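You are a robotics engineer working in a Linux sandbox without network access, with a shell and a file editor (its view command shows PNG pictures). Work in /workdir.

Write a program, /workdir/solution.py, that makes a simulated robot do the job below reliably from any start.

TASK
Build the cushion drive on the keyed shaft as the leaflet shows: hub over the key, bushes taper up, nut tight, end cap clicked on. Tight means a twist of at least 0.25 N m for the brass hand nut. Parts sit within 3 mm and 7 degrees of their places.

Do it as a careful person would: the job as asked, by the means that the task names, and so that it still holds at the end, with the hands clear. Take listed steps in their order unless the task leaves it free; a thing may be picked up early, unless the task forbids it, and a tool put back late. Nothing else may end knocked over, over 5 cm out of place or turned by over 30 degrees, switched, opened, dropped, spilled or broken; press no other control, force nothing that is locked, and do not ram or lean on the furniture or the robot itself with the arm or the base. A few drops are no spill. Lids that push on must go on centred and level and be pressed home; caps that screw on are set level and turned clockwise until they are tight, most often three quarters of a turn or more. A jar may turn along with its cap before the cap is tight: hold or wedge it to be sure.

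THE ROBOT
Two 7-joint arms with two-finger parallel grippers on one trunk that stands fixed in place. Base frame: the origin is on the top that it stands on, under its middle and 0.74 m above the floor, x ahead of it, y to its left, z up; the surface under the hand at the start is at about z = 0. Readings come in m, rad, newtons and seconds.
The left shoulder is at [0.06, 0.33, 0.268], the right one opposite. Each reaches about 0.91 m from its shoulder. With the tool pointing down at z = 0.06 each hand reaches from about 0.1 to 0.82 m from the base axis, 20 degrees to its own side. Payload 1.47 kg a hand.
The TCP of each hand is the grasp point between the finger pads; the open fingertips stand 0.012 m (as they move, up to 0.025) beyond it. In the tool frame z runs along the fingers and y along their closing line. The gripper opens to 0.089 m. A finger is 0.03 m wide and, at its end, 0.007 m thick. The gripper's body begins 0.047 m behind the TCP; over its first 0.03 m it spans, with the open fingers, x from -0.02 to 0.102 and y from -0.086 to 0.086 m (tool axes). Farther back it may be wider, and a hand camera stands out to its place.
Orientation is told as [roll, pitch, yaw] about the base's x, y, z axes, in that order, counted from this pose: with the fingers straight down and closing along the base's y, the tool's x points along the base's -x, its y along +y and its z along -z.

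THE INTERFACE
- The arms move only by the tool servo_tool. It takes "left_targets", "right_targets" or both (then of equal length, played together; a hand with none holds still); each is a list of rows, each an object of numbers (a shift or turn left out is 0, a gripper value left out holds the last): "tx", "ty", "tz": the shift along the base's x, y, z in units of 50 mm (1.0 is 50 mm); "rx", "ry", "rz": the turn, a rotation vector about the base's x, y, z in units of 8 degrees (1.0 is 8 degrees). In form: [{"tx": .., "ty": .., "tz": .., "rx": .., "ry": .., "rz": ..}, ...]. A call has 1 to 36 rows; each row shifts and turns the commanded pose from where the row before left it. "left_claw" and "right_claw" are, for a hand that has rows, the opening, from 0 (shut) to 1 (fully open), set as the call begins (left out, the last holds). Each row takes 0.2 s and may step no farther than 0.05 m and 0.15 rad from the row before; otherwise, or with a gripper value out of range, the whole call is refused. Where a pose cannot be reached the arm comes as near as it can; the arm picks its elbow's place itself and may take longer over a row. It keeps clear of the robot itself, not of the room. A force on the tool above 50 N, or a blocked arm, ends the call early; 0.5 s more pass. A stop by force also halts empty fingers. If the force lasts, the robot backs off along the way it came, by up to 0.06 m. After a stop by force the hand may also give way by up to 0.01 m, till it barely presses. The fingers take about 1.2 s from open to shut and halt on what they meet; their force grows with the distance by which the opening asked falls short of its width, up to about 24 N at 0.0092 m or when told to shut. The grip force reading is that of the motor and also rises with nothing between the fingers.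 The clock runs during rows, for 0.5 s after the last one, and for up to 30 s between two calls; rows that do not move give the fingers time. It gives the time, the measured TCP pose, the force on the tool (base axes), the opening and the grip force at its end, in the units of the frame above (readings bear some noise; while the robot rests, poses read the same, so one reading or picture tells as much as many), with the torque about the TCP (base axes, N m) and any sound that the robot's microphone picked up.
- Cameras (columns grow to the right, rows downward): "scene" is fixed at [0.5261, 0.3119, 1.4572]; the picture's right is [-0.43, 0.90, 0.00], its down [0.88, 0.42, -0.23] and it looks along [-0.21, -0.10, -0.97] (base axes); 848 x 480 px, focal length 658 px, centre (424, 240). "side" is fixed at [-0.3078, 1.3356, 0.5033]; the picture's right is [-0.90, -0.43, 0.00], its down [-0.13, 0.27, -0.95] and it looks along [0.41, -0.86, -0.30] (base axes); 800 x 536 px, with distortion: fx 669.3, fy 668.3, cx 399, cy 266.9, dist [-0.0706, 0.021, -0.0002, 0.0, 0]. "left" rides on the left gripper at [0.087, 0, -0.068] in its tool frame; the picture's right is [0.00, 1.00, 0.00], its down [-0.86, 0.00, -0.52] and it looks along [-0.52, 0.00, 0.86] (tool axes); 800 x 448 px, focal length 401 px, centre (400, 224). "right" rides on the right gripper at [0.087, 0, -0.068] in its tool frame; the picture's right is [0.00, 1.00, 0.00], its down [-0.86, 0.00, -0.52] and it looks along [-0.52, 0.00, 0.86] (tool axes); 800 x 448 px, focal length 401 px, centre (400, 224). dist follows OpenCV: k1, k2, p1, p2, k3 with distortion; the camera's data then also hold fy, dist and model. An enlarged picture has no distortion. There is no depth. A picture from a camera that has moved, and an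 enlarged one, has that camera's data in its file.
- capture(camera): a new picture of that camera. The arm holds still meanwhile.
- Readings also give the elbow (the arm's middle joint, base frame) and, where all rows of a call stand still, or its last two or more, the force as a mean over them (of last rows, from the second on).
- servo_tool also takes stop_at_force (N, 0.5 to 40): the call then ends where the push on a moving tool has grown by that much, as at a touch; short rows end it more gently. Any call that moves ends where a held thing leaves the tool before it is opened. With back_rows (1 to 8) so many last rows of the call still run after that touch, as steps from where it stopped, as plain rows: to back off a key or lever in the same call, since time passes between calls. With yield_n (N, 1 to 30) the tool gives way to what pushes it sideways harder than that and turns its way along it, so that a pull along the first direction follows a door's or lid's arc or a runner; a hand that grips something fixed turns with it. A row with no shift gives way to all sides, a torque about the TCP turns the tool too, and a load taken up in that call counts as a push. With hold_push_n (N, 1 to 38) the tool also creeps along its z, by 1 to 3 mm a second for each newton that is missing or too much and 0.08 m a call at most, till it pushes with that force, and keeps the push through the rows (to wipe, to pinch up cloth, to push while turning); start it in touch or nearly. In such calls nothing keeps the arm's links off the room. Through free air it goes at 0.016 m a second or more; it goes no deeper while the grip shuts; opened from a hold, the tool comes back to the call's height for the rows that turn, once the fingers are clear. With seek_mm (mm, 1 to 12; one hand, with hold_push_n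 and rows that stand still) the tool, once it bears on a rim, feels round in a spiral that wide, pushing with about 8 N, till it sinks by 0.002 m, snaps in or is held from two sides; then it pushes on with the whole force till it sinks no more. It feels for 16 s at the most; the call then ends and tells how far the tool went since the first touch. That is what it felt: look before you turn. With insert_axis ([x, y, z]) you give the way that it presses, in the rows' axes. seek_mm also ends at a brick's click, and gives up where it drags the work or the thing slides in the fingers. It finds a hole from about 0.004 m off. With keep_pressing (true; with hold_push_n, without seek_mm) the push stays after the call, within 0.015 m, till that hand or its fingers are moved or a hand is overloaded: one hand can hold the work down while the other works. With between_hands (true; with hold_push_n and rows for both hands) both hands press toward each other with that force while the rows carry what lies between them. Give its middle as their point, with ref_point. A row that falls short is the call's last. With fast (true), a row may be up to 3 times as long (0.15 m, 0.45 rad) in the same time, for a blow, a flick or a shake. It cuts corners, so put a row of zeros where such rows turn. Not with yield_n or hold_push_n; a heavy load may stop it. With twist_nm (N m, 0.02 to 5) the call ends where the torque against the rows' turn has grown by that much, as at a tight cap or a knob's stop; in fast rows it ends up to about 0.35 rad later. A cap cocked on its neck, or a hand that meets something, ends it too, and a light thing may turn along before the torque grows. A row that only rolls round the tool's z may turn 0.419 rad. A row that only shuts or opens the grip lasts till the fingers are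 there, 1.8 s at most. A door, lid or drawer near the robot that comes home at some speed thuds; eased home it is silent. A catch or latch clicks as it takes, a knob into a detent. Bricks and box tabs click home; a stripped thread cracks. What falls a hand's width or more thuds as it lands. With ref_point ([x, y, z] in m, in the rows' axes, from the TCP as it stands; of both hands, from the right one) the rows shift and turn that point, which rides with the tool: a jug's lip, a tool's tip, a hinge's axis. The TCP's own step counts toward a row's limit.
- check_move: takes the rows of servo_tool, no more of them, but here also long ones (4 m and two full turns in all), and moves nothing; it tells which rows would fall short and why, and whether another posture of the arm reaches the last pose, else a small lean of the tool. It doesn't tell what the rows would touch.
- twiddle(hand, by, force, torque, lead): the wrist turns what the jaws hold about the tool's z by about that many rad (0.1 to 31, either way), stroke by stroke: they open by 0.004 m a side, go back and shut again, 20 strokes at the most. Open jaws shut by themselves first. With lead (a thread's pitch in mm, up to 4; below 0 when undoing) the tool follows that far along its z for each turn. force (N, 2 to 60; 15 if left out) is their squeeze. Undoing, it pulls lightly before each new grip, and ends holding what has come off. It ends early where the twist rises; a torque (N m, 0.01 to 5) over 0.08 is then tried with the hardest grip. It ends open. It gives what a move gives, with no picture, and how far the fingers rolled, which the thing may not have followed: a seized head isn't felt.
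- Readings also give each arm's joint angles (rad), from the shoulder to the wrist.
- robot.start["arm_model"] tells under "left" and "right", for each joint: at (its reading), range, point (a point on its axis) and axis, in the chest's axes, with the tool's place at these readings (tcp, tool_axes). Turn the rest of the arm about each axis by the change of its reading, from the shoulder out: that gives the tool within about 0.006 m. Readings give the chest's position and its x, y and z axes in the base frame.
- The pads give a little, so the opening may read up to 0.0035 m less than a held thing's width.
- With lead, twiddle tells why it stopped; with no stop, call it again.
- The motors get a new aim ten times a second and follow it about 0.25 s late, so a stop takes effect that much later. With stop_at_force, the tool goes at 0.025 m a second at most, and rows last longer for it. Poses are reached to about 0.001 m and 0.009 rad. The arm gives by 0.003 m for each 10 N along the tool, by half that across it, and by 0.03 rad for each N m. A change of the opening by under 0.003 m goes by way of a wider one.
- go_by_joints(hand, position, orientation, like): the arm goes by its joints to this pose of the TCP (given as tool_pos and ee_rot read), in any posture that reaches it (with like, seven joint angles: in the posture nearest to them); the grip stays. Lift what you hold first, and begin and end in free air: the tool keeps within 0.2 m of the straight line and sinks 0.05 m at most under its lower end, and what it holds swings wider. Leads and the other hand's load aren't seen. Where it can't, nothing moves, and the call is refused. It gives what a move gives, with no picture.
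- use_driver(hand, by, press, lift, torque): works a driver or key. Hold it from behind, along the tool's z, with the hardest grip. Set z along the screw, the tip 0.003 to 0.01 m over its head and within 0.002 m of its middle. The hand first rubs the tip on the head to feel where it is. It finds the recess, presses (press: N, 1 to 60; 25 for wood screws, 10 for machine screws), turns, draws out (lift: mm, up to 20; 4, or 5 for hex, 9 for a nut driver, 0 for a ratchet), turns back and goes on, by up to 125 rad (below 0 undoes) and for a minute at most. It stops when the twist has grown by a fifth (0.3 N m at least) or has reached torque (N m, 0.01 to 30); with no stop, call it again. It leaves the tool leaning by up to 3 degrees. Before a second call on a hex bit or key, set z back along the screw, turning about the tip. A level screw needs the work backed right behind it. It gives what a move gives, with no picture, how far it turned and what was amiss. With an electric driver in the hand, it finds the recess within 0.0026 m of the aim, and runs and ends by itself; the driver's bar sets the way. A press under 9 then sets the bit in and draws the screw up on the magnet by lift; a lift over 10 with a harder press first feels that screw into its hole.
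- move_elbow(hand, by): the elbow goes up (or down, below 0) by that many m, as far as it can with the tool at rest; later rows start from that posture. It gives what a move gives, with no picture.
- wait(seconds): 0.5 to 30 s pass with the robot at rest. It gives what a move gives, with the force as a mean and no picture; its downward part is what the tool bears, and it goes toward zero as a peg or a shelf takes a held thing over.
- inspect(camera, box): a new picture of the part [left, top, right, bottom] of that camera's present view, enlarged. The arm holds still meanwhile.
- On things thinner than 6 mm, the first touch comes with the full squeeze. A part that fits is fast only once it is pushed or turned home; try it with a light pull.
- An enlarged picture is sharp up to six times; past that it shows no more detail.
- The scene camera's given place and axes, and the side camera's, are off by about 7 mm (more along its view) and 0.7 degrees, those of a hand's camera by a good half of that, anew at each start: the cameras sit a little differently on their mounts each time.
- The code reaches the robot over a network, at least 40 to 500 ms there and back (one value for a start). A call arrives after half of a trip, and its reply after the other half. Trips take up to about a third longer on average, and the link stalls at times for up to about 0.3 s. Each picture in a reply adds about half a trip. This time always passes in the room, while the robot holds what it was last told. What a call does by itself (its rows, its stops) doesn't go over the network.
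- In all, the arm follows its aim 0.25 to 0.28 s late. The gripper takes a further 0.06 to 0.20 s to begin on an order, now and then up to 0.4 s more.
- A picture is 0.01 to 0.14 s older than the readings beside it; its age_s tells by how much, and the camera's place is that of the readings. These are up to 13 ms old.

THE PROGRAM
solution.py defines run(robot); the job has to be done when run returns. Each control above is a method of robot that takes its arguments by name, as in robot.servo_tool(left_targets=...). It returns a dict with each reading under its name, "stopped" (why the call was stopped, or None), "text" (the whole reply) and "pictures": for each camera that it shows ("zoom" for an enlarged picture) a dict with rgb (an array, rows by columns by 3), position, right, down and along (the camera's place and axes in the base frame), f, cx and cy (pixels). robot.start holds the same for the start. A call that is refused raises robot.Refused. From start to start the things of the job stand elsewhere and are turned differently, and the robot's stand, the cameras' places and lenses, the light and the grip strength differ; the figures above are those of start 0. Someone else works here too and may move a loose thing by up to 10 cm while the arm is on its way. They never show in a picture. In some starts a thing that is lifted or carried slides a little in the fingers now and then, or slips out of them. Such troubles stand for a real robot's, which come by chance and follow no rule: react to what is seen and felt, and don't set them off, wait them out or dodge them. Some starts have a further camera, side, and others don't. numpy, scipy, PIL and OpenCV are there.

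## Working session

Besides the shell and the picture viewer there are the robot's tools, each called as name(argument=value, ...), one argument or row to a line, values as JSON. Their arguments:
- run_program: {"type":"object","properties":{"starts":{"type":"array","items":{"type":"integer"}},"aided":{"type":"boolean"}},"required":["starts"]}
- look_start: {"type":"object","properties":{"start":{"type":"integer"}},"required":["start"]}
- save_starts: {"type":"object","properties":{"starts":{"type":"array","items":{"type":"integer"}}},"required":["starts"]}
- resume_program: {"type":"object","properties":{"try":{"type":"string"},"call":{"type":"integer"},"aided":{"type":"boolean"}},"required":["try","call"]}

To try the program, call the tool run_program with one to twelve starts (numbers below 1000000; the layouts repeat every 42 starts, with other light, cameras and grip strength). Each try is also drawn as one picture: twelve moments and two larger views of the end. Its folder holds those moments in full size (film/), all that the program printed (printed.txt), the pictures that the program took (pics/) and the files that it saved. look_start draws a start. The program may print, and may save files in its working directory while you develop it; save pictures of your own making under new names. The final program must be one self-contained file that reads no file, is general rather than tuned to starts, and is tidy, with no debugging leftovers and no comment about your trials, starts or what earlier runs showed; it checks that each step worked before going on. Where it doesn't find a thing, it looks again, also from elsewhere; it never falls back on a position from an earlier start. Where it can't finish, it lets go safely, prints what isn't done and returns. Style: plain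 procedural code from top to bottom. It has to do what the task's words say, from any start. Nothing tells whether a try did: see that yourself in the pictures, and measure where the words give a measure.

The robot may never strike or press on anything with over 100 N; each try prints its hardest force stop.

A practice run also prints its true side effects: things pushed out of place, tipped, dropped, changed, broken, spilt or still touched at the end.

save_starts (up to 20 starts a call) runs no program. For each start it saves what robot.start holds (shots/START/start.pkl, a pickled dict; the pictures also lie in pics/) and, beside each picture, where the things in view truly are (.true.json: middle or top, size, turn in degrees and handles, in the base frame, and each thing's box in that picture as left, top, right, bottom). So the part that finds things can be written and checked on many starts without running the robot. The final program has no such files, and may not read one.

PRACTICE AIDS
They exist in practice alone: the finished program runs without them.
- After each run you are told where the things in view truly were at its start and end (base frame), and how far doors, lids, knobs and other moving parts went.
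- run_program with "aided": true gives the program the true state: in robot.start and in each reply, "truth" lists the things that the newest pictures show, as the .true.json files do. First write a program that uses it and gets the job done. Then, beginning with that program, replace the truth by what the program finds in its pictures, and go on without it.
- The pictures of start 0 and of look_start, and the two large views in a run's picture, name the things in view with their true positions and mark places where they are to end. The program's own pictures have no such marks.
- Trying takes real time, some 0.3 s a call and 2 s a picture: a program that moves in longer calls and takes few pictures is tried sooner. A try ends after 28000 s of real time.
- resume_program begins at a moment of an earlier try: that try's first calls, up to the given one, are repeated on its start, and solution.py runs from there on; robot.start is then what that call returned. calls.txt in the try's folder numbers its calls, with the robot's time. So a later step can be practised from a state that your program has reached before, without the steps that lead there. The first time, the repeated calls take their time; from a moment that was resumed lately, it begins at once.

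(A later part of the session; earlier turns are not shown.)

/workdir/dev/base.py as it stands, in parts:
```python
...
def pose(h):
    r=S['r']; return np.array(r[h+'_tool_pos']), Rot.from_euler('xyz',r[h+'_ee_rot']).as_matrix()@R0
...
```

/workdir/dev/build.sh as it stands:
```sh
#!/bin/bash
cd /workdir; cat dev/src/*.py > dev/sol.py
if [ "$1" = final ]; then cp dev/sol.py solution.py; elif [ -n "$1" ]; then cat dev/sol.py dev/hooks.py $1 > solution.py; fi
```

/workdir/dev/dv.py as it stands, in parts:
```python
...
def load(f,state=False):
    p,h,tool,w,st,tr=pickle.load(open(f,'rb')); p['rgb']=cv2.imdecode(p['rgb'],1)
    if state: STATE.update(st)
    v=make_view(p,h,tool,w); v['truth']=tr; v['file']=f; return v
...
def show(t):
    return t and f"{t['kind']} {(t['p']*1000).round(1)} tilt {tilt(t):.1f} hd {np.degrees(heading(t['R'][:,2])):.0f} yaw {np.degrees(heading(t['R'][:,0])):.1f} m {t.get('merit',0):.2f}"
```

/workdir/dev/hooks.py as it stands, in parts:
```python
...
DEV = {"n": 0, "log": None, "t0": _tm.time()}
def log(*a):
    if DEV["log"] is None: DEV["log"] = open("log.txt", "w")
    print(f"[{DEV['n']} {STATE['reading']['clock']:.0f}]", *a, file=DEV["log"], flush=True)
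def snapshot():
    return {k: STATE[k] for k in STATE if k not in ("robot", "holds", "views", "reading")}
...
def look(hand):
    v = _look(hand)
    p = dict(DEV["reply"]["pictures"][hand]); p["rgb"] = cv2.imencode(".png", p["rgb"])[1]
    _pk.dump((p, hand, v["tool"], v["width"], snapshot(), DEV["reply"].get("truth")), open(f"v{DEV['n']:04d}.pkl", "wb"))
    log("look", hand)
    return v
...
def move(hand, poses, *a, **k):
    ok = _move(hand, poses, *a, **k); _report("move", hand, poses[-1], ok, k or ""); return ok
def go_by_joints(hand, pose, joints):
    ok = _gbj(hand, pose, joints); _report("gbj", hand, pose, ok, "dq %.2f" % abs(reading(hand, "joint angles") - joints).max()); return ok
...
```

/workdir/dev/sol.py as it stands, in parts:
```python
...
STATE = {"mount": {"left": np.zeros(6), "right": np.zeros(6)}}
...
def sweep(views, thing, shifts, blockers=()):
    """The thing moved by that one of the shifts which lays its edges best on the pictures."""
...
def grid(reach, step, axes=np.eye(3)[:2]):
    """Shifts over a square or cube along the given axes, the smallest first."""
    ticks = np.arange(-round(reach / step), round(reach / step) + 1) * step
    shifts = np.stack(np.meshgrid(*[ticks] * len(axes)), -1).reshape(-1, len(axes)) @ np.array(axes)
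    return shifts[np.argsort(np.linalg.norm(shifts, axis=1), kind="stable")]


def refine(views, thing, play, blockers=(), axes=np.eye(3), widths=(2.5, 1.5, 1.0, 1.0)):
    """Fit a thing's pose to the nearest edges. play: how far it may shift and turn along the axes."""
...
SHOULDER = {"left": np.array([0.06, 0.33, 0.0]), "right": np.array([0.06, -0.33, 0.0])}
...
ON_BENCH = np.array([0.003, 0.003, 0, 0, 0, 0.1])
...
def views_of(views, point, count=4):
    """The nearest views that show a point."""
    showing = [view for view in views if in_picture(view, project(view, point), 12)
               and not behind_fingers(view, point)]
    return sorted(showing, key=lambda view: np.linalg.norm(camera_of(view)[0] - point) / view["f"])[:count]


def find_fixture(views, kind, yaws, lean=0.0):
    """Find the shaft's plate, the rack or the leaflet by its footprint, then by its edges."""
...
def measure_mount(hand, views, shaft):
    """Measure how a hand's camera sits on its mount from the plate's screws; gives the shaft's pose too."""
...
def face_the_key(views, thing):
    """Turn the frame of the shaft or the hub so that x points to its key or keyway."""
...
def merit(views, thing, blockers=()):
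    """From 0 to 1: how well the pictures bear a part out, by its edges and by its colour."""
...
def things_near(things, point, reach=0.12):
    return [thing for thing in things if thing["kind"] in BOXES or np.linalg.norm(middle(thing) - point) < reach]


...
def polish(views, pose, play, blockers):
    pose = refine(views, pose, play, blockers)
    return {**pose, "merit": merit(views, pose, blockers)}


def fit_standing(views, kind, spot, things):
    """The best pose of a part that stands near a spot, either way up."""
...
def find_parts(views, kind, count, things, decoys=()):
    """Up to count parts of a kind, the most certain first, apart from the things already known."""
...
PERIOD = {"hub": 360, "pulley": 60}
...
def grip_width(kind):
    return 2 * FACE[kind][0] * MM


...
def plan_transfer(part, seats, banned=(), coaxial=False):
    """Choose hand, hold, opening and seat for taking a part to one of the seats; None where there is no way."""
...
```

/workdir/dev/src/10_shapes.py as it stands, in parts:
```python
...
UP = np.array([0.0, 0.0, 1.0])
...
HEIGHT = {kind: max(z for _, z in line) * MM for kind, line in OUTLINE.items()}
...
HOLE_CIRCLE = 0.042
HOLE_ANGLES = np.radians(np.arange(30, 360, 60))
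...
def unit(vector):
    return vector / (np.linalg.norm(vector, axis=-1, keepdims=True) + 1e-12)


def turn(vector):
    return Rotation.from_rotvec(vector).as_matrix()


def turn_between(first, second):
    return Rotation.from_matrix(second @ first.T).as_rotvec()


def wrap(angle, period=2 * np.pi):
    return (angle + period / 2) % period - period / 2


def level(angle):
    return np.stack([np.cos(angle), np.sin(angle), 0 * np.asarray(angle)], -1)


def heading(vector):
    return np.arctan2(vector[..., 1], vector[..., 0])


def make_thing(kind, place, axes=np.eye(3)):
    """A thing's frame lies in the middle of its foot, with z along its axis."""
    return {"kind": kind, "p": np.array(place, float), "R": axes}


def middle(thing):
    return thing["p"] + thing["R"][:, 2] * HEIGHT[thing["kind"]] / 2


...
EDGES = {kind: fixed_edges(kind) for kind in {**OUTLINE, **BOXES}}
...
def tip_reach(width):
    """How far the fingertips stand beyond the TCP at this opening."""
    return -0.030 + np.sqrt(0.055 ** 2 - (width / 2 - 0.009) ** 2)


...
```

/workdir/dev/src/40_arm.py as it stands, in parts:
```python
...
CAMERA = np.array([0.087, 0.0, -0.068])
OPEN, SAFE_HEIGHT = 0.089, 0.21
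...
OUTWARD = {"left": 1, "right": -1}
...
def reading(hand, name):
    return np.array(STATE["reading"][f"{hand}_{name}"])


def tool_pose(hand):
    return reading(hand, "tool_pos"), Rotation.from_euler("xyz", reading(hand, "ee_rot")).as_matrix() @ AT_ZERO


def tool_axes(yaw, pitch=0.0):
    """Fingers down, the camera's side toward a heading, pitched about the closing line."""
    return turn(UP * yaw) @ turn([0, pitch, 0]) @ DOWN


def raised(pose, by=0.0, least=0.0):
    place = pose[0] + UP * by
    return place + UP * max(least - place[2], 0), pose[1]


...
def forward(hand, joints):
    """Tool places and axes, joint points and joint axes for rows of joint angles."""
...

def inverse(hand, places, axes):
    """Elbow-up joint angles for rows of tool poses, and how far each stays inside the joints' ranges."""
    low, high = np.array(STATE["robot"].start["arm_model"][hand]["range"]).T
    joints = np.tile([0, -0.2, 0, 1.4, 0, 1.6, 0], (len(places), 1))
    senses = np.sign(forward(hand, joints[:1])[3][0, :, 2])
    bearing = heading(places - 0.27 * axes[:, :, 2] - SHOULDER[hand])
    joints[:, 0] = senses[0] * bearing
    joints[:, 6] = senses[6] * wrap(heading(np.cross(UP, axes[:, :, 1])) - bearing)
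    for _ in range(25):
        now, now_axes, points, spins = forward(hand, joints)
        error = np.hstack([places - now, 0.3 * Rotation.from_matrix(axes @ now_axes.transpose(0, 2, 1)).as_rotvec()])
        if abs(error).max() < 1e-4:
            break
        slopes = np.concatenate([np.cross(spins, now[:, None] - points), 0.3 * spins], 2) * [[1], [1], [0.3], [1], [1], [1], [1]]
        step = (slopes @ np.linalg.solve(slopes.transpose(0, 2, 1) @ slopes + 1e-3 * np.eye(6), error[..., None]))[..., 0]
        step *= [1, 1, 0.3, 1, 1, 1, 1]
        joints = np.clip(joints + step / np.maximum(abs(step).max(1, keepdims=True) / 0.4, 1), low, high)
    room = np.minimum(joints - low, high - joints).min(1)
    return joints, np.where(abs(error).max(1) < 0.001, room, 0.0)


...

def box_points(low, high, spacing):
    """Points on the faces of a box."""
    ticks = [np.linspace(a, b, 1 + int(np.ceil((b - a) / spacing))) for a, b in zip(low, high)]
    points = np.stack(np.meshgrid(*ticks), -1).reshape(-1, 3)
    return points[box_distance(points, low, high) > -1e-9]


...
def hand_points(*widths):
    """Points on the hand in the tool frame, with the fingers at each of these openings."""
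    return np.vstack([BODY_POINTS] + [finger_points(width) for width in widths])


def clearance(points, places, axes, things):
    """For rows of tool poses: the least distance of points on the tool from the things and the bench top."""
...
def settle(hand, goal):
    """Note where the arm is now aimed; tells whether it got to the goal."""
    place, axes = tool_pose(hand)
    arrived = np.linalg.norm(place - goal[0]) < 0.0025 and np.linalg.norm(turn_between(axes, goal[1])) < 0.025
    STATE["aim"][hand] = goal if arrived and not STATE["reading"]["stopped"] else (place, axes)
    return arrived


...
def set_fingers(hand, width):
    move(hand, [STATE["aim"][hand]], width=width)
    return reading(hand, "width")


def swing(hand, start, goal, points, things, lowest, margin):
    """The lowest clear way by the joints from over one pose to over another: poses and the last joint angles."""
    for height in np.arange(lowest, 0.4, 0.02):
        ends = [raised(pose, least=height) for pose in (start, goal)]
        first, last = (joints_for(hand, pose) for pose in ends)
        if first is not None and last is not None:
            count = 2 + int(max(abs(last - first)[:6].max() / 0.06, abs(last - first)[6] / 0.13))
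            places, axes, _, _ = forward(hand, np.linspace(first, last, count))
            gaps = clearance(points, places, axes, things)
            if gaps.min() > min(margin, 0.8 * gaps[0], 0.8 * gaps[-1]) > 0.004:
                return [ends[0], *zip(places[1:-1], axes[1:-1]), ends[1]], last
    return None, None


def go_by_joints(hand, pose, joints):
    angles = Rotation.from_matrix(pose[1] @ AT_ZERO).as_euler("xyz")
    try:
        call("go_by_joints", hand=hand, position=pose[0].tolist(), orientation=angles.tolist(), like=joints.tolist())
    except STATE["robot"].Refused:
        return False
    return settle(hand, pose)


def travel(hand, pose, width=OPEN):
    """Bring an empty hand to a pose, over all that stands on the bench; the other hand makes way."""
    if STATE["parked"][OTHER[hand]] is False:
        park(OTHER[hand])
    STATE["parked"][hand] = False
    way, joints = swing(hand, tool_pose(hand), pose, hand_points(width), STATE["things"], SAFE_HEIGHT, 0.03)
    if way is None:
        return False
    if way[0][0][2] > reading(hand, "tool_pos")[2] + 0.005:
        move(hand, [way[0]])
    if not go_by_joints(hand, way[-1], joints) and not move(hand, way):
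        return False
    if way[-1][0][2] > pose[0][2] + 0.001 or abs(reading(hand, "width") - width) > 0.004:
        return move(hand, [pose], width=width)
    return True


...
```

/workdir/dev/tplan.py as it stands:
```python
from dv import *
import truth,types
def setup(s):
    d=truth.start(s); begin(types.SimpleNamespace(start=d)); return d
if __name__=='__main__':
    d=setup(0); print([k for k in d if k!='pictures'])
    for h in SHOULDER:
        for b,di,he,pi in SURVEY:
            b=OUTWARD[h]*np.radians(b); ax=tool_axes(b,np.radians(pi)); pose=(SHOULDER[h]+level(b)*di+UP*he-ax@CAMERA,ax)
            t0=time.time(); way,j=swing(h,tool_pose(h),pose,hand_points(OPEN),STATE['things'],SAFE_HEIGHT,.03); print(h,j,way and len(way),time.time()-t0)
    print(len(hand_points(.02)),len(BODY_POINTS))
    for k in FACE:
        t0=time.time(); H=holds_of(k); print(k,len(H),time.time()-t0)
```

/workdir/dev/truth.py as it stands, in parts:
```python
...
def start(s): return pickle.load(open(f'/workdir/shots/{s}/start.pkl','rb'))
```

View /workdir/dev/t.png

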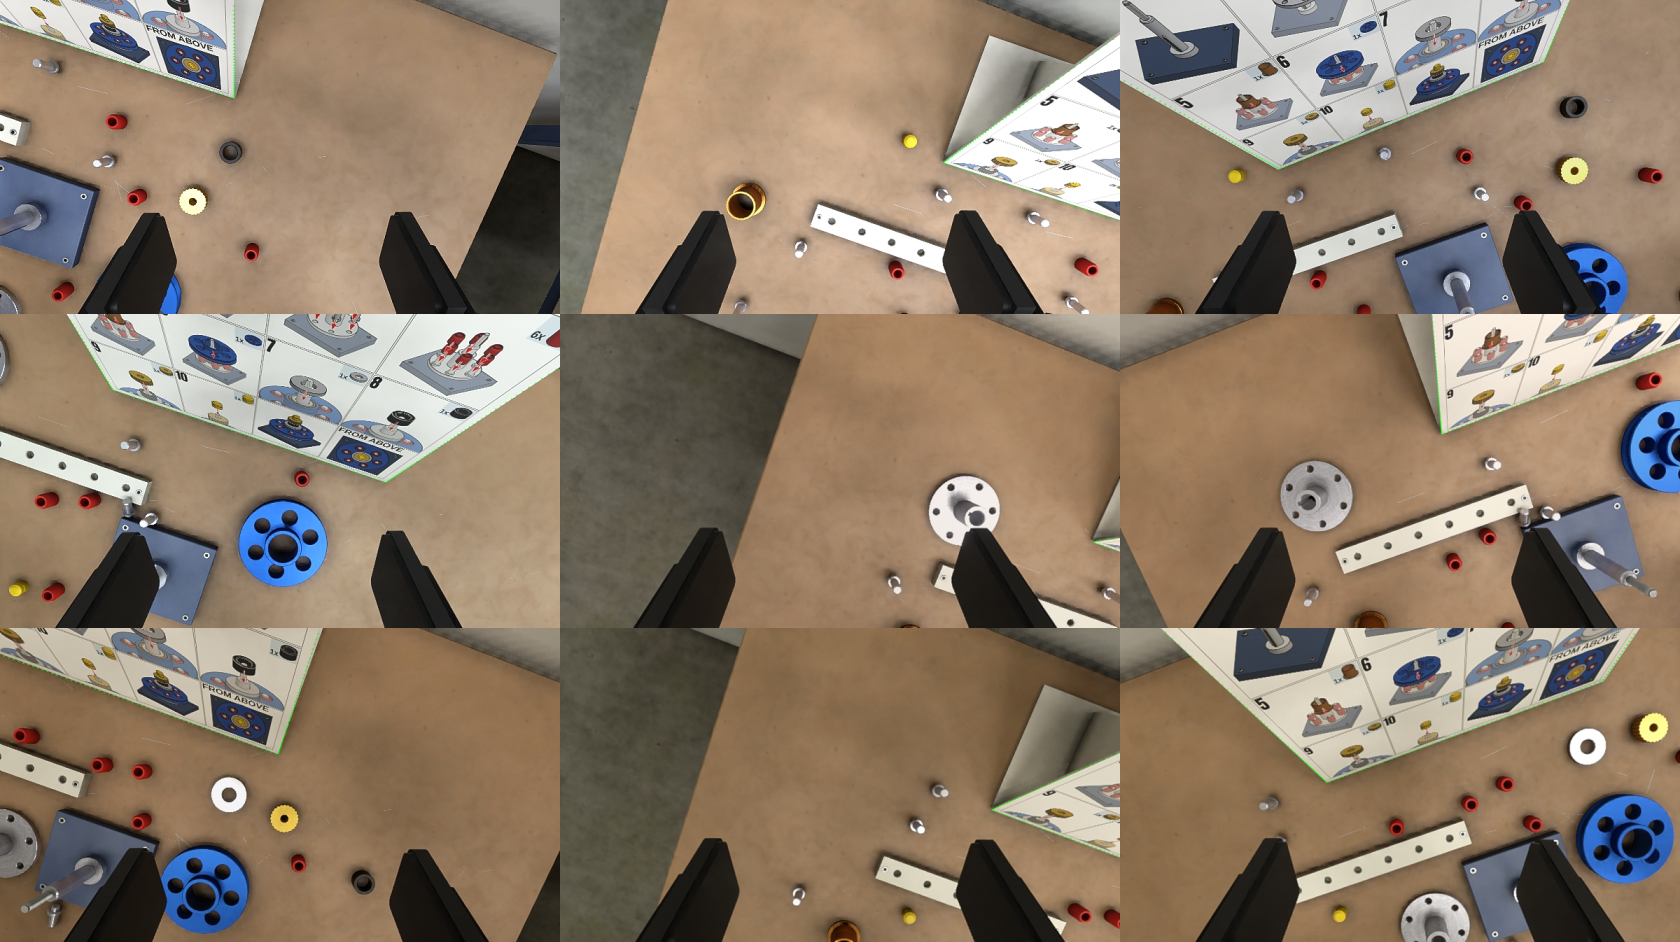

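```bash
cd /workdir/dev; python3 - <<'E'
p='src/40_arm.py'; s=open(p).read()
a=s.index('def inverse'); b=s.index('def box_points')
s=s[:a]+'''def inverse(hand, places, axes, near=None):
    """Elbow-up joint angles for rows of tool poses, and how far each stays inside the joints' ranges."""
    low, high = np.array(STATE["robot"].start["arm_model"][hand]["range"]).T
    joints = np.tile([0, -0.2, 0, 1.4, 0, 1.6, 0] if near is None else near, (len(places), 1))
    if near is None:
        senses = np.sign(forward(hand, joints[:1])[3][0, :, 2])
        bearing = heading(places - 0.27 * axes[:, :, 2] - SHOULDER[hand])
        joints[:, 0] = senses[0] * bearing
        joints[:, 6] = senses[6] * wrap(heading(np.cross(UP, axes[:, :, 1])) - bearing)
    ease = np.array([1, 1, 0.3, 1, 1, 1, 1])
    for _ in range(25):
        now, now_axes, points, spins = forward(hand, joints)
        error = np.hstack([places - now, 0.3 * turn_between(now_axes, axes)])
        if abs(error).max() < 1e-4:
            break
        slopes = np.concatenate([np.cross(spins, now[:, None] - points), 0.3 * spins], 2) * ease[:, None]
        damped = slopes.transpose(0, 2, 1) @ slopes + 1e-3 * np.eye(6)
        step = (slopes @ np.linalg.solve(damped, error[..., None]))[..., 0] * ease
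        joints = np.clip(joints + step / np.maximum(abs(step).max(1, keepdims=True) / 0.4, 1), low, high)
    room = np.minimum(joints - low, high - joints).min(1)
    return joints, np.where(abs(error).max(1) < 0.001, room, -1.0)


def joints_for(hand, pose, near=None):
    joints, room = inverse(hand, pose[0][None], pose[1][None], near)
    return joints[0] if room[0] >= 0 else None


'''+s[b:]
a=s.index('def swing'); b=s.index('def go_by_joints')
s=s[:a]+'''def swing(hand, goal, points, things, lowest, margin):
    """The lowest clear way by the joints from over here to over a goal: its poses and last joint angles."""
    for height in np.arange(lowest, 0.4, 0.02):
        ends = [raised(pose, least=height) for pose in (tool_pose(hand), goal)]
        first, last = joints_for(hand, ends[0], reading(hand, "joint angles")), joints_for(hand, ends[1])
        if first is not None and last is not None:
            count = 2 + int(max(abs(last - first)[:6].max() / 0.05, abs(last - first)[6] / 0.13))
            places, axes, _, _ = forward(hand, np.linspace(first, last, count))
            gaps = clearance(points, places, axes, things)
            near_ends = [0.7 * gaps[end] + 0.1 * np.linalg.norm(places - places[end], axis=1) for end in (0, -1)]
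            if np.all(gaps > np.minimum(margin, np.minimum(*near_ends))):
                return [ends[0], *zip(places[1:-1], axes[1:-1]), ends[1]], last
    return None, None


'''+s[b:]
s=s.replace('swing(hand, tool_pose(hand), pose, hand_points(width)','swing(hand, pose, hand_points(width)')
s=s.replace('''        return False
    return settle(hand, pose)
''','''        return False
    arrived = settle(hand, pose)
    STATE["aim"][hand] = tool_pose(hand)
    return arrived
''')
open(p,'w').write(s)
p='src/10_shapes.py'; s=open(p).read()
s=s.replace('second @ first.T','second @ np.swapaxes(first, -1, -2)')
open(p,'w').write(s)
E
cat > src/60_job.py <<'E'


# ---------------------------------------------------------------- surveying

COUNT = {"pulley": 1, "hub": 1, "washer": 1, "sleeve": 1, "cap": 1, "nut": 1, "spacer": 1, "bush": 6, "pin": 6}
# Camera places for seeing the whole bench: bearing from the shoulder, distance, height and pitch.
SURVEY = [(100, 0.40, 0.38, -10), (55, 0.50, 0.40, -20), (30, 0.38, 0.37, 0), (20, 0.52, 0.42, -25),
          (-20, 0.52, 0.42, -25), (-50, 0.40, 0.38, -10), (-85, 0.34, 0.38, 0)]


def known(kind, seated=None):
    return [thing for thing in STATE["things"]
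            if thing["kind"] == kind and seated in (None, thing.get("seated", False))]


def all_but(part):
    return [thing for thing in STATE["things"] if thing is not part]


def survey(hand):
    """Pictures of an arm's half of the bench."""
    views = []
    for bearing, distance, height, pitch in SURVEY:
        bearing = OUTWARD[hand] * np.radians(bearing)
        axes = tool_axes(bearing, np.radians(pitch))
        if travel(hand, (SHOULDER[hand] + level(bearing) * distance + UP * height - axes @ CAMERA, axes)):
            views.append(look(hand))
    return views


def look_at(hand, point, stations):
    """Pictures of a point from stations: side counted from the arm's bearing, pitch and distance."""
    views = []
    for side, pitch, distance in stations:
        axes = tool_axes(heading(point - SHOULDER[hand]) + np.radians(side), np.radians(pitch))
        if travel(hand, (point - axes @ (CAMERA + distance * unit(np.array([-0.37, 0, 0.93]))), axes)):
            views.append(look(hand))
    return views


def study_bench():
    """Find the fixtures, measure both cameras' mounts on the plate, then find the parts."""
    views = survey("right") + survey("left")
    shaft = find_fixture(views, "shaft", np.radians(np.arange(-90, 90, 6)))
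    if shaft is None:
        raise RuntimeError("the shaft was not found")
    others = [find_fixture(views, "rack", np.radians(np.arange(-90, 90, 3))),
              find_fixture(views, "leaflet", np.radians(np.arange(-30, 30, 3)), np.radians(30))]
    others = [thing for thing in others if thing]
    STATE["things"] += [shaft, *others]
    measured = []
    for hand in SHOULDER:
        views += look_at(hand, shaft["p"] + UP * 0.017, [(-100, 0, 0.28), (0, -20, 0.29), (100, 0, 0.28)])
        measured.append(measure_mount(hand, views_of([v for v in views if v["hand"] == hand], shaft["p"], 12), shaft))
    if None in measured:
        raise RuntimeError("the cameras could not be measured on the plate")
    shaft.update(measured[0], p=(measured[0]["p"] + measured[1]["p"]) / 2)
    shaft.update(face_the_key(views_of(views, shaft["p"], 6), shaft))
    for thing in others:
        thing.update(refine(views, thing, ON_BENCH, widths=(4, 3, 2, 1.5)))
    for kind, count in COUNT.items():
        STATE["things"] += find_parts(views, kind, count, STATE["things"])
    for hub in known("hub"):
        hub.update(face_the_key(views_of(views, hub["p"]), hub))


# ---------------------------------------------------------------- handling

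ORDER = ["hub"] + ["pin"] * 6 + ["bush"] * 6 + ["sleeve", "pulley", "washer", "spacer", "nut", "cap"]
# The height of each part's foot when it sits home, and of the first thing that it meets on the way there.
SEAT = {"hub": 0.0263, "pin": 0.0269, "bush": 0.0381, "sleeve": 0.0343, "pulley": 0.0383, "washer": 0.0728,
        "spacer": 0.0808, "nut": 0.125, "cap": 0.118}
ENTRY = {"pin": 0.0343, "bush": 0.0624}


def seats_for(kind):
    """The free places of the drive for a kind of part."""
    base = (known("hub", True) if kind in ("pin", "bush", "pulley") else known("shaft"))[0]
    spots = level(HOLE_ANGLES) * HOLE_CIRCLE @ base["R"].T if kind in ENTRY else np.zeros((1, 3))
    axes = turn(UP * heading(base["R"][:, 0])) if kind in PERIOD else np.eye(3)
    seats = [make_thing(kind, (base["p"] + spot) * [1, 1, 0] + UP * SEAT[kind], axes) for spot in spots]
    return [seat for seat in seats
            if all(np.linalg.norm(seat["p"] - part["p"]) > 0.015 for part in known(kind, True))]


def carried(part, before, after):
    """Where a held part is after the tool has gone from one pose to another."""
    rotation = after[1] @ before[1].T
    return {**part, "p": after[0] + rotation @ (part["p"] - before[0]), "R": rotation @ part["R"]}


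def aligned(tool, part, seat):
    """The tool's pose that brings the held part to a seat by the smallest turn."""
    rotation = Rotation.align_vectors(seat["R"][:, 2], part["R"][:, 2])[0].as_matrix()
    if part["kind"] in PERIOD:
        twist = heading(seat["R"][:, 0]) - heading(rotation @ part["R"][:, 0])
        rotation = turn(UP * wrap(twist, np.radians(PERIOD[part["kind"]]))) @ rotation
    return seat["p"] + rotation @ (tool[0] - part["p"]), rotation @ tool[1]


def inspect_part(hand, part):
    """Measure a part from close by; tells whether it is there."""
    views, kind = [look(hand)], part["kind"]
    if abs(part["R"][2, 2]) > 0.99:
        seen = fit_standing(views, kind, middle(part) * [1, 1, 0], all_but(part))
    else:
        blockers = things_near(all_but(part), part["p"])
        seen = polish(views, sweep(views, part, grid(0.003, 0.0005), blockers), ON_BENCH, blockers)
    if kind == "hub":
        seen = face_the_key(views, seen)
    part.update(seen)
    return seen["merit"] > 0.3


def approach(part):
    """Plan a transfer, go over the part and measure it, till the plan stands."""
    banned, looked = [], None
    for _ in range(6):
        plan = plan_transfer(part, seats_for(part["kind"]), banned, part["kind"] == "nut")
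        if plan is None:
            return None
        hand, hover = plan["hand"], raised(plan["pick"], 0.075)
        place, axes = tool_pose(hand)
        if looked == hand and np.linalg.norm(place - hover[0]) < 0.015 and np.sum(axes * hover[1]) > 2.88:
            return plan
        looked = None
        if not travel(hand, hover, max(0.06, plan["opening"])):
            banned.append((hand, plan["pick"]))
        elif inspect_part(hand, part):
            looked = hand
        else:
            return None
    return None


def grasp(plan, part):
    """Close the fingers on a part; tells whether they hold it."""
    hand, width = plan["hand"], grip_width(part["kind"])
    move(hand, [raised(plan["pick"], 0.025)], speed=0.1, width=plan["opening"])
    if move(hand, [plan["pick"]], stop_at_force=6) and -0.005 < set_fingers(hand, 0) - width < 0.002:
        return True
    set_fingers(hand, plan["opening"])
    move(hand, [raised(plan["pick"], 0.075)])
    return False


def carry(hand, part, goal):
    """Carry the held part low and slowly to a pose of the tool; tells whether it got there."""
    place, axes = before = tool_pose(hand)
    skin = (EDGES[part["kind"]][::3, :3] @ part["R"].T + part["p"] - place) @ axes
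    points = np.vstack([hand_points(grip_width(part["kind"])), skin])
    lowest = place[2] + 0.055 - (points @ axes.T + place)[:, 2].min()
    way, _ = swing(hand, goal, points, all_but(part), lowest, 0.015)
    arrived = way is not None and move(hand, [*way, goal], speed=0.15)
    part.update(carried(part, before, tool_pose(hand)))
    return arrived


def measure_held(view, part):
    """Measure how a part lies in the fingers."""
    play = np.array([0.001, 0.001, 0.0007, 0.003, 0.02, 0.02])
    part.update(refine([view], part, play, axes=view["tool"][1], widths=(4, 3, 2, 1.5, 1)))
    part["merit"] = merit([view], part)


def measure_hub(view, held):
    """Measure the seated hub's place and turn once more."""
    for hub in known("hub", True):
        blockers = [thing for thing in things_near(all_but(hub), hub["p"]) if thing is not held] + [held]
        hub.update(refine([view], hub, np.array([0.0002, 0.0002, 0, 0, 0, 0.03]), blockers, widths=(3, 2, 1.5, 1)))


def insert(hand, part, seat):
    """Lower the held part onto its seat; gives how far short of it the part has stayed."""
    goal = aligned(tool_pose(hand), part, seat)
    move(hand, [raised(goal, ENTRY.get(part["kind"], HEIGHT["shaft"]) + 0.004 - seat["p"][2])], speed=0.05)
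    move(hand, [raised(goal, -0.002)], stop_at_force=12)
    return reading(hand, "tool_pos")[2] - goal[0][2]


def install(kind):
    hand = "right" if STATE["parked"]["left"] else "left"
    part = min(known(kind, False), key=lambda part: np.linalg.norm(part["p"] - SHOULDER[hand]))
    plan = approach(part)
    if plan is None or not grasp(plan, part):
        raise RuntimeError("no grasp")
    hand, seat = plan["hand"], plan["seat"]
    if not carry(hand, part, raised(plan["put"], ENTRY.get(kind, HEIGHT["shaft"]) + 0.012 - seat["p"][2])):
        raise RuntimeError("no carry")
    view = look(hand)
    measure_held(view, part)
    if kind in ("pin", "bush", "pulley"):
        measure_hub(view, part)
    seat = min(seats_for(kind), key=lambda other: np.linalg.norm(other["p"] - seat["p"]))
    short = insert(hand, part, seat)
    if kind in ("nut", "cap") or short > 0.003:
        raise RuntimeError(f"short {short}")
    set_fingers(hand, grip_width(kind) + 0.006)
    move(hand, [raised(STATE["aim"][hand], least=SAFE_HEIGHT)])
    view = look(hand)
    part.update(polish([view], seat, np.array([0.0005, 0.0005, 0, 0, 0, 0.05]), things_near(all_but(part), seat["p"])), seated=True)
    return part


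def begin(robot):
    STATE.update(robot=robot, reading=robot.start, holds={}, parked={"left": False, "right": False})
    STATE["aim"] = {hand: tool_pose(hand) for hand in SHOULDER}
    STATE["things"] = [make_thing("stand", foot) for foot in SHOULDER.values()]
    STATE["things"] += [make_thing("post", [0, 0, 0]), make_thing("pole", [-0.012, 0, 0.11], turn([0, -0.22, 0]))]
E
cat >> hooks.py <<'E'
def true_near(part):
    NAME = {'small steel hub':'hub','drive pin':'pin','red rubber bush':'bush','bronze bearing sleeve':'sleeve','blue pulley':'pulley','thick steel washer':'washer'}
    c = [x for x in DEV.get("truth", []) if NAME.get(x["name"], x["name"].split()[-1]) == part["kind"]]
    x = min(c, key=lambda x: np.linalg.norm(x["centre"] - middle(part)), default=None)
    return x and f"| true off {((x['centre'] - middle(part)) * 1000).round(1)} tilt {x['tilt']} yaw {x['yaw']}"
def spy(name, after):
    f = globals()[name]
    def g(*a, **k):
        t0 = _tm.time(); pre = [dict(x) if isinstance(x, dict) else x for x in a]
        r = f(*a, **k); log(f"<{name} {_tm.time() - t0:.1f}s>", after(r, a, pre)); return r
    globals()[name] = g
def _held(r, a, pre):
    R = a[0]["tool"][1]
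    return f"shift(tool) {((middle(a[1]) - middle(pre[1])) @ R * 1000).round(2)} turn {np.degrees(turn_between(pre[1]['R'], a[1]['R']) @ R).round(1)} {show(a[1])} {true_near(a[1])}"
spy("plan_transfer", lambda r, a, pre: r and f"{a[0]['kind']} {r['hand']} cost {r['cost']:.2f} open {r['opening']:.3f} lean {np.degrees(np.arccos(-r['pick'][1][2,2].clip(-1,1))):.0f}/{np.degrees(np.arccos(-r['put'][1][2,2].clip(-1,1))):.0f} pick {r['pick'][0]} seat {r['seat']['p']}")
spy("inspect_part", lambda r, a, pre: f"{r} {show(a[1])} moved {((a[1]['p'] - pre[1]['p']) * 1000).round(1)} {true_near(a[1])}")
spy("measure_held", _held)
spy("measure_hub", lambda r, a, pre: show(known("hub")[0]))
spy("insert", lambda r, a, pre: r)
spy("study_bench", lambda r, a, pre: "\n   ".join([str(STATE["mount"])] + [show(t) for t in STATE["things"][4:]]))
def checkpoint(tag=""):
    log("CHECKPOINT", tag); _pk.dump(snapshot(), open(f"s{DEV['n']:04d}.pkl", "wb"))
def restore(robot, blob, n):
    import base64, zlib
    begin(robot); STATE.update(_pk.loads(zlib.decompress(base64.b64decode(blob)))); DEV["n"] = n
E
cat > p_first.py <<'E'


def run(robot):
    begin(robot)
    study_bench()
    try:
        for kind in ORDER:
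            checkpoint(kind)
            part = install(kind)
            log("SEATED", show(part), true_near(part))
    except RuntimeError as e:
        print("stopped at", kind, e); checkpoint("stop")
    print(STATE["reading"]["clock"], _tm.time() - DEV["t0"])
E
./build.sh /workdir/dev/p_first.py; cat > tplan2.py <<'E'
from dv import *
from tplan import setup
for s in map(int,sys.argv[1:]):
    setup(s); STATE['things'],STATE['mount']=pickle.load(open(f'/tmp/things{s}.pkl','rb'))
    for kind in ORDER:
        if not known(kind,False): continue
        part=known(kind,False)[0]; t0=time.time()
        r=plan_transfer(part,seats_for(kind),[],kind=='nut')
        print(s,show(part),'%.1fs'%(time.time()-t0),r and f"{r['hand']} cost {r['cost']:.2f} open {r['opening']:.3f} lean {np.degrees(np.arccos(-r['pick'][1][2,2].clip(-1,1))):.0f}/{np.degrees(np.arccos(-r['put'][1][2,2].clip(-1,1))):.0f} tipz {1000*(r['pick'][0][2]-tip_reach(grip_width(kind))):.1f}")
        part.update(r['seat'] if r else seats_for(kind)[0],seated=True)
E
python3 tplan2.py 0 2
```

```text
0 hub [105.6 190.8   0. ] tilt 0.0 hd -134 yaw 13.1 m 0.68 16.8s right cost 1.20 open 0.048 lean 0/0 tipz 34.5
0 pin [353.7 500.9  -0. ] tilt 0.0 hd 33 yaw -0.0 m 0.66 1.0s left cost 0.16 open 0.026 lean 0/0 tipz 18.6
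0 pin [228.9 557.9   0. ] tilt 0.0 hd 92 yaw -0.0 m 0.63 0.4s left cost 0.30 open 0.026 lean 0/0 tipz 18.7
0 pin [ 95.  410.9   0. ] tilt 0.0 hd 144 yaw 0.0 m 0.61 54.0s left cost 2.01 open 0.026 lean 30/30 tipz 12.3
0 pin [413.2  71.5  -0. ] tilt 0.0 hd 152 yaw -0.0 m 0.58 0.3s left cost 0.29 open 0.026 lean 0/0 tipz 18.6
0 pin [504.2 329.7  -0. ] tilt 0.0 hd 154 yaw 0.0 m 0.55 0.2s left cost 0.31 open 0.026 lean 0/0 tipz 18.6
0 pin [517.2 185.2   0. ] tilt 0.0 hd -107 yaw -0.0 m 0.52 0.1s left cost 0.38 open 0.026 lean 0/0 tipz 18.7
0 bush [ 351.9 -177.1   -0. ] tilt 0.0 hd 124 yaw 0.0 m 0.77 1.6s right cost 0.40 open 0.036 lean 0/0 tipz 3.0
0 bush [189.2  81.4   0. ] tilt 0.0 hd -22 yaw -0.0 m 0.76 1.6s right cost 0.41 open 0.036 lean 0/0 tipz 3.0
0 bush [375.5  14.8  -0. ] tilt 0.0 hd 75 yaw -0.0 m 0.76 1.3s left cost 0.40 open 0.036 lean 0/0 tipz 3.0
0 bush [473.8  75.3  -0. ] tilt 0.0 hd 108 yaw 0.0 m 0.76 0.9s left cost 0.41 open 0.036 lean 0/0 tipz 3.0
0 bush [290.9 304.1   0. ] tilt 0.0 hd 60 yaw 0.0 m 0.75 10.6s right cost 1.25 open 0.036 lean 0/0 tipz 3.0
0 bush [368.1 349.4   0. ] tilt 0.0 hd 8 yaw 0.0 m 0.73 0.5s left cost 0.79 open 0.036 lean 0/0 tipz 3.0
0 sleeve [395.  600.9  -0. ] tilt 0.0 hd -106 yaw -0.0 m 0.70 6.2s left cost 0.88 open 0.056 lean 0/0 tipz 26.0
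0 pulley [218.7 -32.1  -0. ] tilt 0.0 hd -64 yaw 42.6 m 0.80 5.0s left cost 1.80 open 0.068 lean 0/0 tipz 24.0
0 washer [ 135.2 -204.     0. ] tilt 0.0 hd -19 yaw -0.0 m 0.78 2.0s left cost 0.83 open 0.066 lean 0/0 tipz 2.5
0 spacer [487.4 -95.8  -0. ] tilt 0.0 hd 72 yaw 0.0 m 0.57 0.9s right cost 0.64 open 0.046 lean 0/0 tipz 3.2
0 nut [399.7 -67.3  -0. ] tilt 0.0 hd 42 yaw -0.0 m 0.72 0.3s left cost 0.23 open 0.053 lean 0/0 tipz 4.5
0 cap [561.9 404.    0. ] tilt 0.0 hd 111 yaw 0.0 m 0.75 36.6s None
2 hub [147.8  64.5  -0. ] tilt 0.0 hd -152 yaw 55.7 m 0.63 6.9s right cost 0.91 open 0.048 lean 0/0 tipz 34.5
2 pin [ 400.7 -225.2   -0. ] tilt 0.0 hd 142 yaw -0.0 m 0.57 0.9s right cost 0.15 open 0.026 lean 0/0 tipz 18.6
2 pin [ 94.3 192.6  -0. ] tilt 0.0 hd -52 yaw -0.0 m 0.54 0.5s right cost 0.25 open 0.026 lean 0/0 tipz 18.6
2 pin [160.3 220.1  -0. ] tilt 0.0 hd -153 yaw -0.0 m 0.52 0.4s right cost 0.39 open 0.026 lean 0/0 tipz 18.6
2 pin [314.  316.3   0. ] tilt 0.0 hd -100 yaw 0.0 m 0.52 0.3s left cost 0.40 open 0.026 lean 0/0 tipz 18.7
2 pin [346.7 109.9   0. ] tilt 0.0 hd 169 yaw -0.0 m 0.50 0.3s left cost 0.16 open 0.026 lean 0/0 tipz 18.7
2 pin [ 330.5 -143.4    8.7] tilt 53.1 hd 81 yaw 89.7 m 0.48 3.3s right cost 2.10 open 0.026 lean 3/50 tipz 22.6
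2 bush [ 480.9 -318.9   -0. ] tilt 0.0 hd -105 yaw -0.0 m 0.75 1.7s right cost 0.39 open 0.036 lean 0/0 tipz 3.0
2 bush [ 438.8 -157.3   -0. ] tilt 0.0 hd 152 yaw 0.0 m 0.74 1.1s right cost 0.39 open 0.036 lean 0/0 tipz 3.0
2 bush [ 442.2 -105.8   -0. ] tilt 0.0 hd 143 yaw 0.0 m 0.73 1.1s right cost 0.39 open 0.036 lean 0/0 tipz 3.0
2 bush [ 469.3 -206.4   -0. ] tilt 0.0 hd 2 yaw 0.0 m 0.73 0.7s right cost 0.40 open 0.036 lean 0/0 tipz 3.0
2 bush [ 467.3 -254.5   -0. ] tilt 0.0 hd -132 yaw 0.0 m 0.73 0.6s right cost 0.50 open 0.036 lean 0/0 tipz 3.0
2 bush [ 271.8 -340.2   -0. ] tilt 0.0 hd -51 yaw -0.0 m 0.72 16.6s right cost 1.49 open 0.036 lean 10/10 tipz 5.6
2 sleeve [378.1 329.8   0. ] tilt 0.0 hd 170 yaw 0.0 m 0.74 7.4s left cost 0.84 open 0.056 lean 0/0 tipz 26.0
2 pulley [ 128.3 -166.3   -0. ] tilt 0.0 hd 177 yaw 21.3 m 0.78 5.8s left cost 1.74 open 0.068 lean 0/0 tipz 24.0
2 washer [ 325.2 -168.2   -0. ] tilt 0.0 hd -28 yaw 0.0 m 0.71 2.9s right cost 0.68 open 0.066 lean 0/0 tipz 2.5
2 spacer [ 164.6 -441.8   -0. ] tilt 0.0 hd 75 yaw -0.0 m 0.62 53.7s right cost 2.02 open 0.046 lean 20/20 tipz 7.8
2 nut [ 349.7 -311.1   -0. ] tilt 0.0 hd 94 yaw -0.0 m 0.77 0.5s right cost 0.26 open 0.053 lean 0/0 tipz 4.5
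2 cap [483.7 243.1   0. ] tilt 0.0 hd -104 yaw -0.0 m 0.72 36.9s None
```

run_program(
  starts=[0,2,19],
  aided=true,
)

```text
start 0: the program ran to its end; ended at 150 s after 56 calls; force stops 0; side effects: none; picture: runs/010_start0/film.png
truly, at the start (base frame, m): small steel hub middle [0.107, 0.191, 0.023], turned -137.0 degrees; drive pin middle [0.414, 0.071, 0.018], turned 148.0 degrees; red rubber bush middle [0.369, 0.349, 0.011], turned 19.0 degrees; drive pin middle [0.504, 0.329, 0.018], turned -37.0 degrees; red rubber bush middle [0.376, 0.015, 0.011], turned 22.0 degrees; drive pin middle [0.355, 0.5, 0.018], turned 110.0 degrees; red rubber bush middle [0.474, 0.075, 0.011], turned 148.0 degrees; drive pin middle [0.096, 0.41, 0.018], turned -54.0 degrees; red rubber bush middle [0.19, 0.081, 0.011], turned 65.0 degrees; drive pin middle [0.23, 0.557, 0.018], turned -100.0 degrees; red rubber bush middle [0.292, 0.304, 0.011], turned 107.0 degrees; drive pin middle [0.518, 0.184, 0.018], turned -168.0 degrees; red rubber bush middle [0.352, -0.177, 0.011], turned -124.0 degrees; bronze bearing sleeve middle [0.396, 0.6, 0.019], turned 110.0 degrees; blue pulley middle [0.219, -0.032, 0.016], turned 13.0 degrees; thick steel washer middle [0.136, -0.204, 0.004], turned 18.0 degrees
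truly, at the end (base frame, m): small steel hub middle [0.107, 0.191, 0.023], turned -137.0 degrees; drive pin middle [0.414, 0.071, 0.018], turned 148.0 degrees; red rubber bush middle [0.369, 0.349, 0.011], turned 19.0 degrees; drive pin middle [0.504, 0.329, 0.018], turned -37.0 degrees; red rubber bush middle [0.376, 0.015, 0.011], turned 22.0 degrees; drive pin middle [0.355, 0.5, 0.018], turned 110.0 degrees; red rubber bush middle [0.474, 0.075, 0.011], turned 148.0 degrees; drive pin middle [0.096, 0.41, 0.018], turned -54.0 degrees; red rubber bush middle [0.19, 0.081, 0.011], turned 65.0 degrees; drive pin middle [0.23, 0.557, 0.018], turned -100.0 degrees; red rubber bush middle [0.292, 0.304, 0.011], turned 107.0 degrees; drive pin middle [0.518, 0.184, 0.018], turned -168.0 degrees; red rubber bush middle [0.352, -0.177, 0.011], turned -124.0 degrees; bronze bearing sleeve middle [0.396, 0.6, 0.019], turned 110.0 degrees; blue pulley middle [0.219, -0.032, 0.016], turned 13.0 degrees; thick steel washer middle [0.136, -0.204, 0.004], turned 18.0 degrees
stopped at hub no grasp
149.6 209.7472803592682

start 2: the program ran to its end; ended at 235 s after 68 calls; force stops 0; side effects: drive pin4 is still touched; picture: runs/010_start2/film.png
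truly, at the start (base frame, m): small steel hub middle [0.147, 0.064, 0.023], turned -154.0 degrees; drive pin middle [0.094, 0.192, 0.018], turned 43.0 degrees; red rubber bush middle [0.442, -0.106, 0.011], turned 67.0 degrees; drive pin middle [0.16, 0.219, 0.018], turned 164.0 degrees; red rubber bush middle [0.438, -0.158, 0.011], turned -20.0 degrees; drive pin middle [0.314, 0.315, 0.018], turned -107.0 degrees; red rubber bush middle [0.469, -0.207, 0.011], turned 87.0 degrees; drive pin middle [0.346, 0.109, 0.018], turned 18.0 degrees; red rubber bush middle [0.467, -0.255, 0.011], turned -60.0 degrees; drive pin middle [0.332, -0.13, 0.019], turned -26.0 degrees; red rubber bush middle [0.481, -0.32, 0.011], turned -14.0 degrees; drive pin middle [0.401, -0.226, 0.018], turned -177.0 degrees; red rubber bush middle [0.272, -0.341, 0.011], turned -86.0 degrees; bronze bearing sleeve middle [0.378, 0.329, 0.019], turned -176.0 degrees; blue pulley middle [0.128, -0.167, 0.016], turned -69.0 degrees; thick steel washer middle [0.325, -0.169, 0.004], turned -151.0 degrees
truly, at the end (base frame, m): small steel hub middle [0.3, -0.05, 0.051], turned -89.0 degrees; drive pin middle [0.094, 0.192, 0.018], turned 43.0 degrees; red rubber bush middle [0.442, -0.106, 0.011], turned 67.0 degrees; drive pin middle [0.16, 0.219, 0.018], turned 164.0 degrees; red rubber bush middle [0.438, -0.158, 0.011], turned -20.0 degrees; drive pin middle [0.314, 0.315, 0.018], turned -107.0 degrees; red rubber bush middle [0.469, -0.207, 0.011], turned 87.0 degrees; drive pin middle [0.346, 0.109, 0.018], turned 18.0 degrees; red rubber bush middle [0.467, -0.255, 0.011], turned -60.0 degrees; drive pin middle [0.264, -0.043, 0.15], turned -73.0 degrees; red rubber bush middle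 [0.481, -0.32, 0.011], turned -14.0 degrees; drive pin middle [0.401, -0.226, 0.018], turned -177.0 degrees; red rubber bush middle [0.272, -0.341, 0.011], turned -86.0 degrees; bronze bearing sleeve middle [0.378, 0.329, 0.019], turned -176.0 degrees; blue pulley middle [0.128, -0.167, 0.016], turned -69.0 degrees; thick steel washer middle [0.325, -0.169, 0.004], turned -151.0 degrees
stopped at pin no carry
234.4 308.5801959037781

start 19: the program ran to its end; ended at 175 s after 63 calls; force stops 0; side effects: none; picture: runs/010_start19/film.png
truly, at the start (base frame, m): small steel hub middle [0.283, 0.195, 0.023], turned 176.0 degrees; drive pin middle [0.16, 0.372, 0.008], turned -57.0 degrees; red rubber bush middle [0.448, 0.085, 0.011], turned 22.0 degrees; drive pin middle [0.546, 0.359, 0.018], turned 13.0 degrees; red rubber bush middle [0.389, 0.008, 0.011], turned -142.0 degrees; drive pin middle [0.201, 0.09, 0.008], turned 123.0 degrees; red rubber bush middle [0.12, -0.198, 0.011], turned 111.0 degrees; drive pin middle [0.326, 0.497, 0.018], turned -77.0 degrees; red rubber bush middle [0.451, 0.198, 0.011], turned -118.0 degrees; drive pin middle [0.055, 0.243, 0.018], turned -99.0 degrees; red rubber bush middle [0.459, 0.028, 0.011], turned 141.0 degrees; drive pin middle [0.487, 0.37, 0.018], turned -155.0 degrees; red rubber bush middle [0.408, -0.231, 0.011], turned -22.0 degrees; bronze bearing sleeve middle [0.281, 0.407, 0.019], turned -22.0 degrees; blue pulley middle [0.322, -0.113, 0.016], turned -83.0 degrees; thick steel washer middle [0.469, -0.1, 0.004], turned -109.0 degrees
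truly, at the end (base frame, m): small steel hub middle [0.3, 0.05, 0.051], turned -90.0 degrees; drive pin middle [0.16, 0.372, 0.008], turned -57.0 degrees; red rubber bush middle [0.448, 0.085, 0.011], turned 22.0 degrees; drive pin middle [0.546, 0.359, 0.018], turned 13.0 degrees; red rubber bush middle [0.389, 0.008, 0.011], turned -142.0 degrees; drive pin middle [0.201, 0.09, 0.008], turned 123.0 degrees; red rubber bush middle [0.12, -0.198, 0.011], turned 111.0 degrees; drive pin middle [0.326, 0.497, 0.018], turned -77.0 degrees; red rubber bush middle [0.451, 0.198, 0.011], turned -118.0 degrees; drive pin middle [0.055, 0.243, 0.018], turned -99.0 degrees; red rubber bush middle [0.459, 0.028, 0.011], turned 141.0 degrees; drive pin middle [0.487, 0.37, 0.018], turned -155.0 degrees; red rubber bush middle [0.408, -0.231, 0.011], turned -22.0 degrees; bronze bearing sleeve middle [0.281, 0.407, 0.019], turned -22.0 degrees; blue pulley middle [0.322, -0.113, 0.016], turned -83.0 degrees; thick steel washer middle [0.469, -0.1, 0.004], turned -109.0 degrees
stopped at pin no grasp
174.6 228.9818046092987
```

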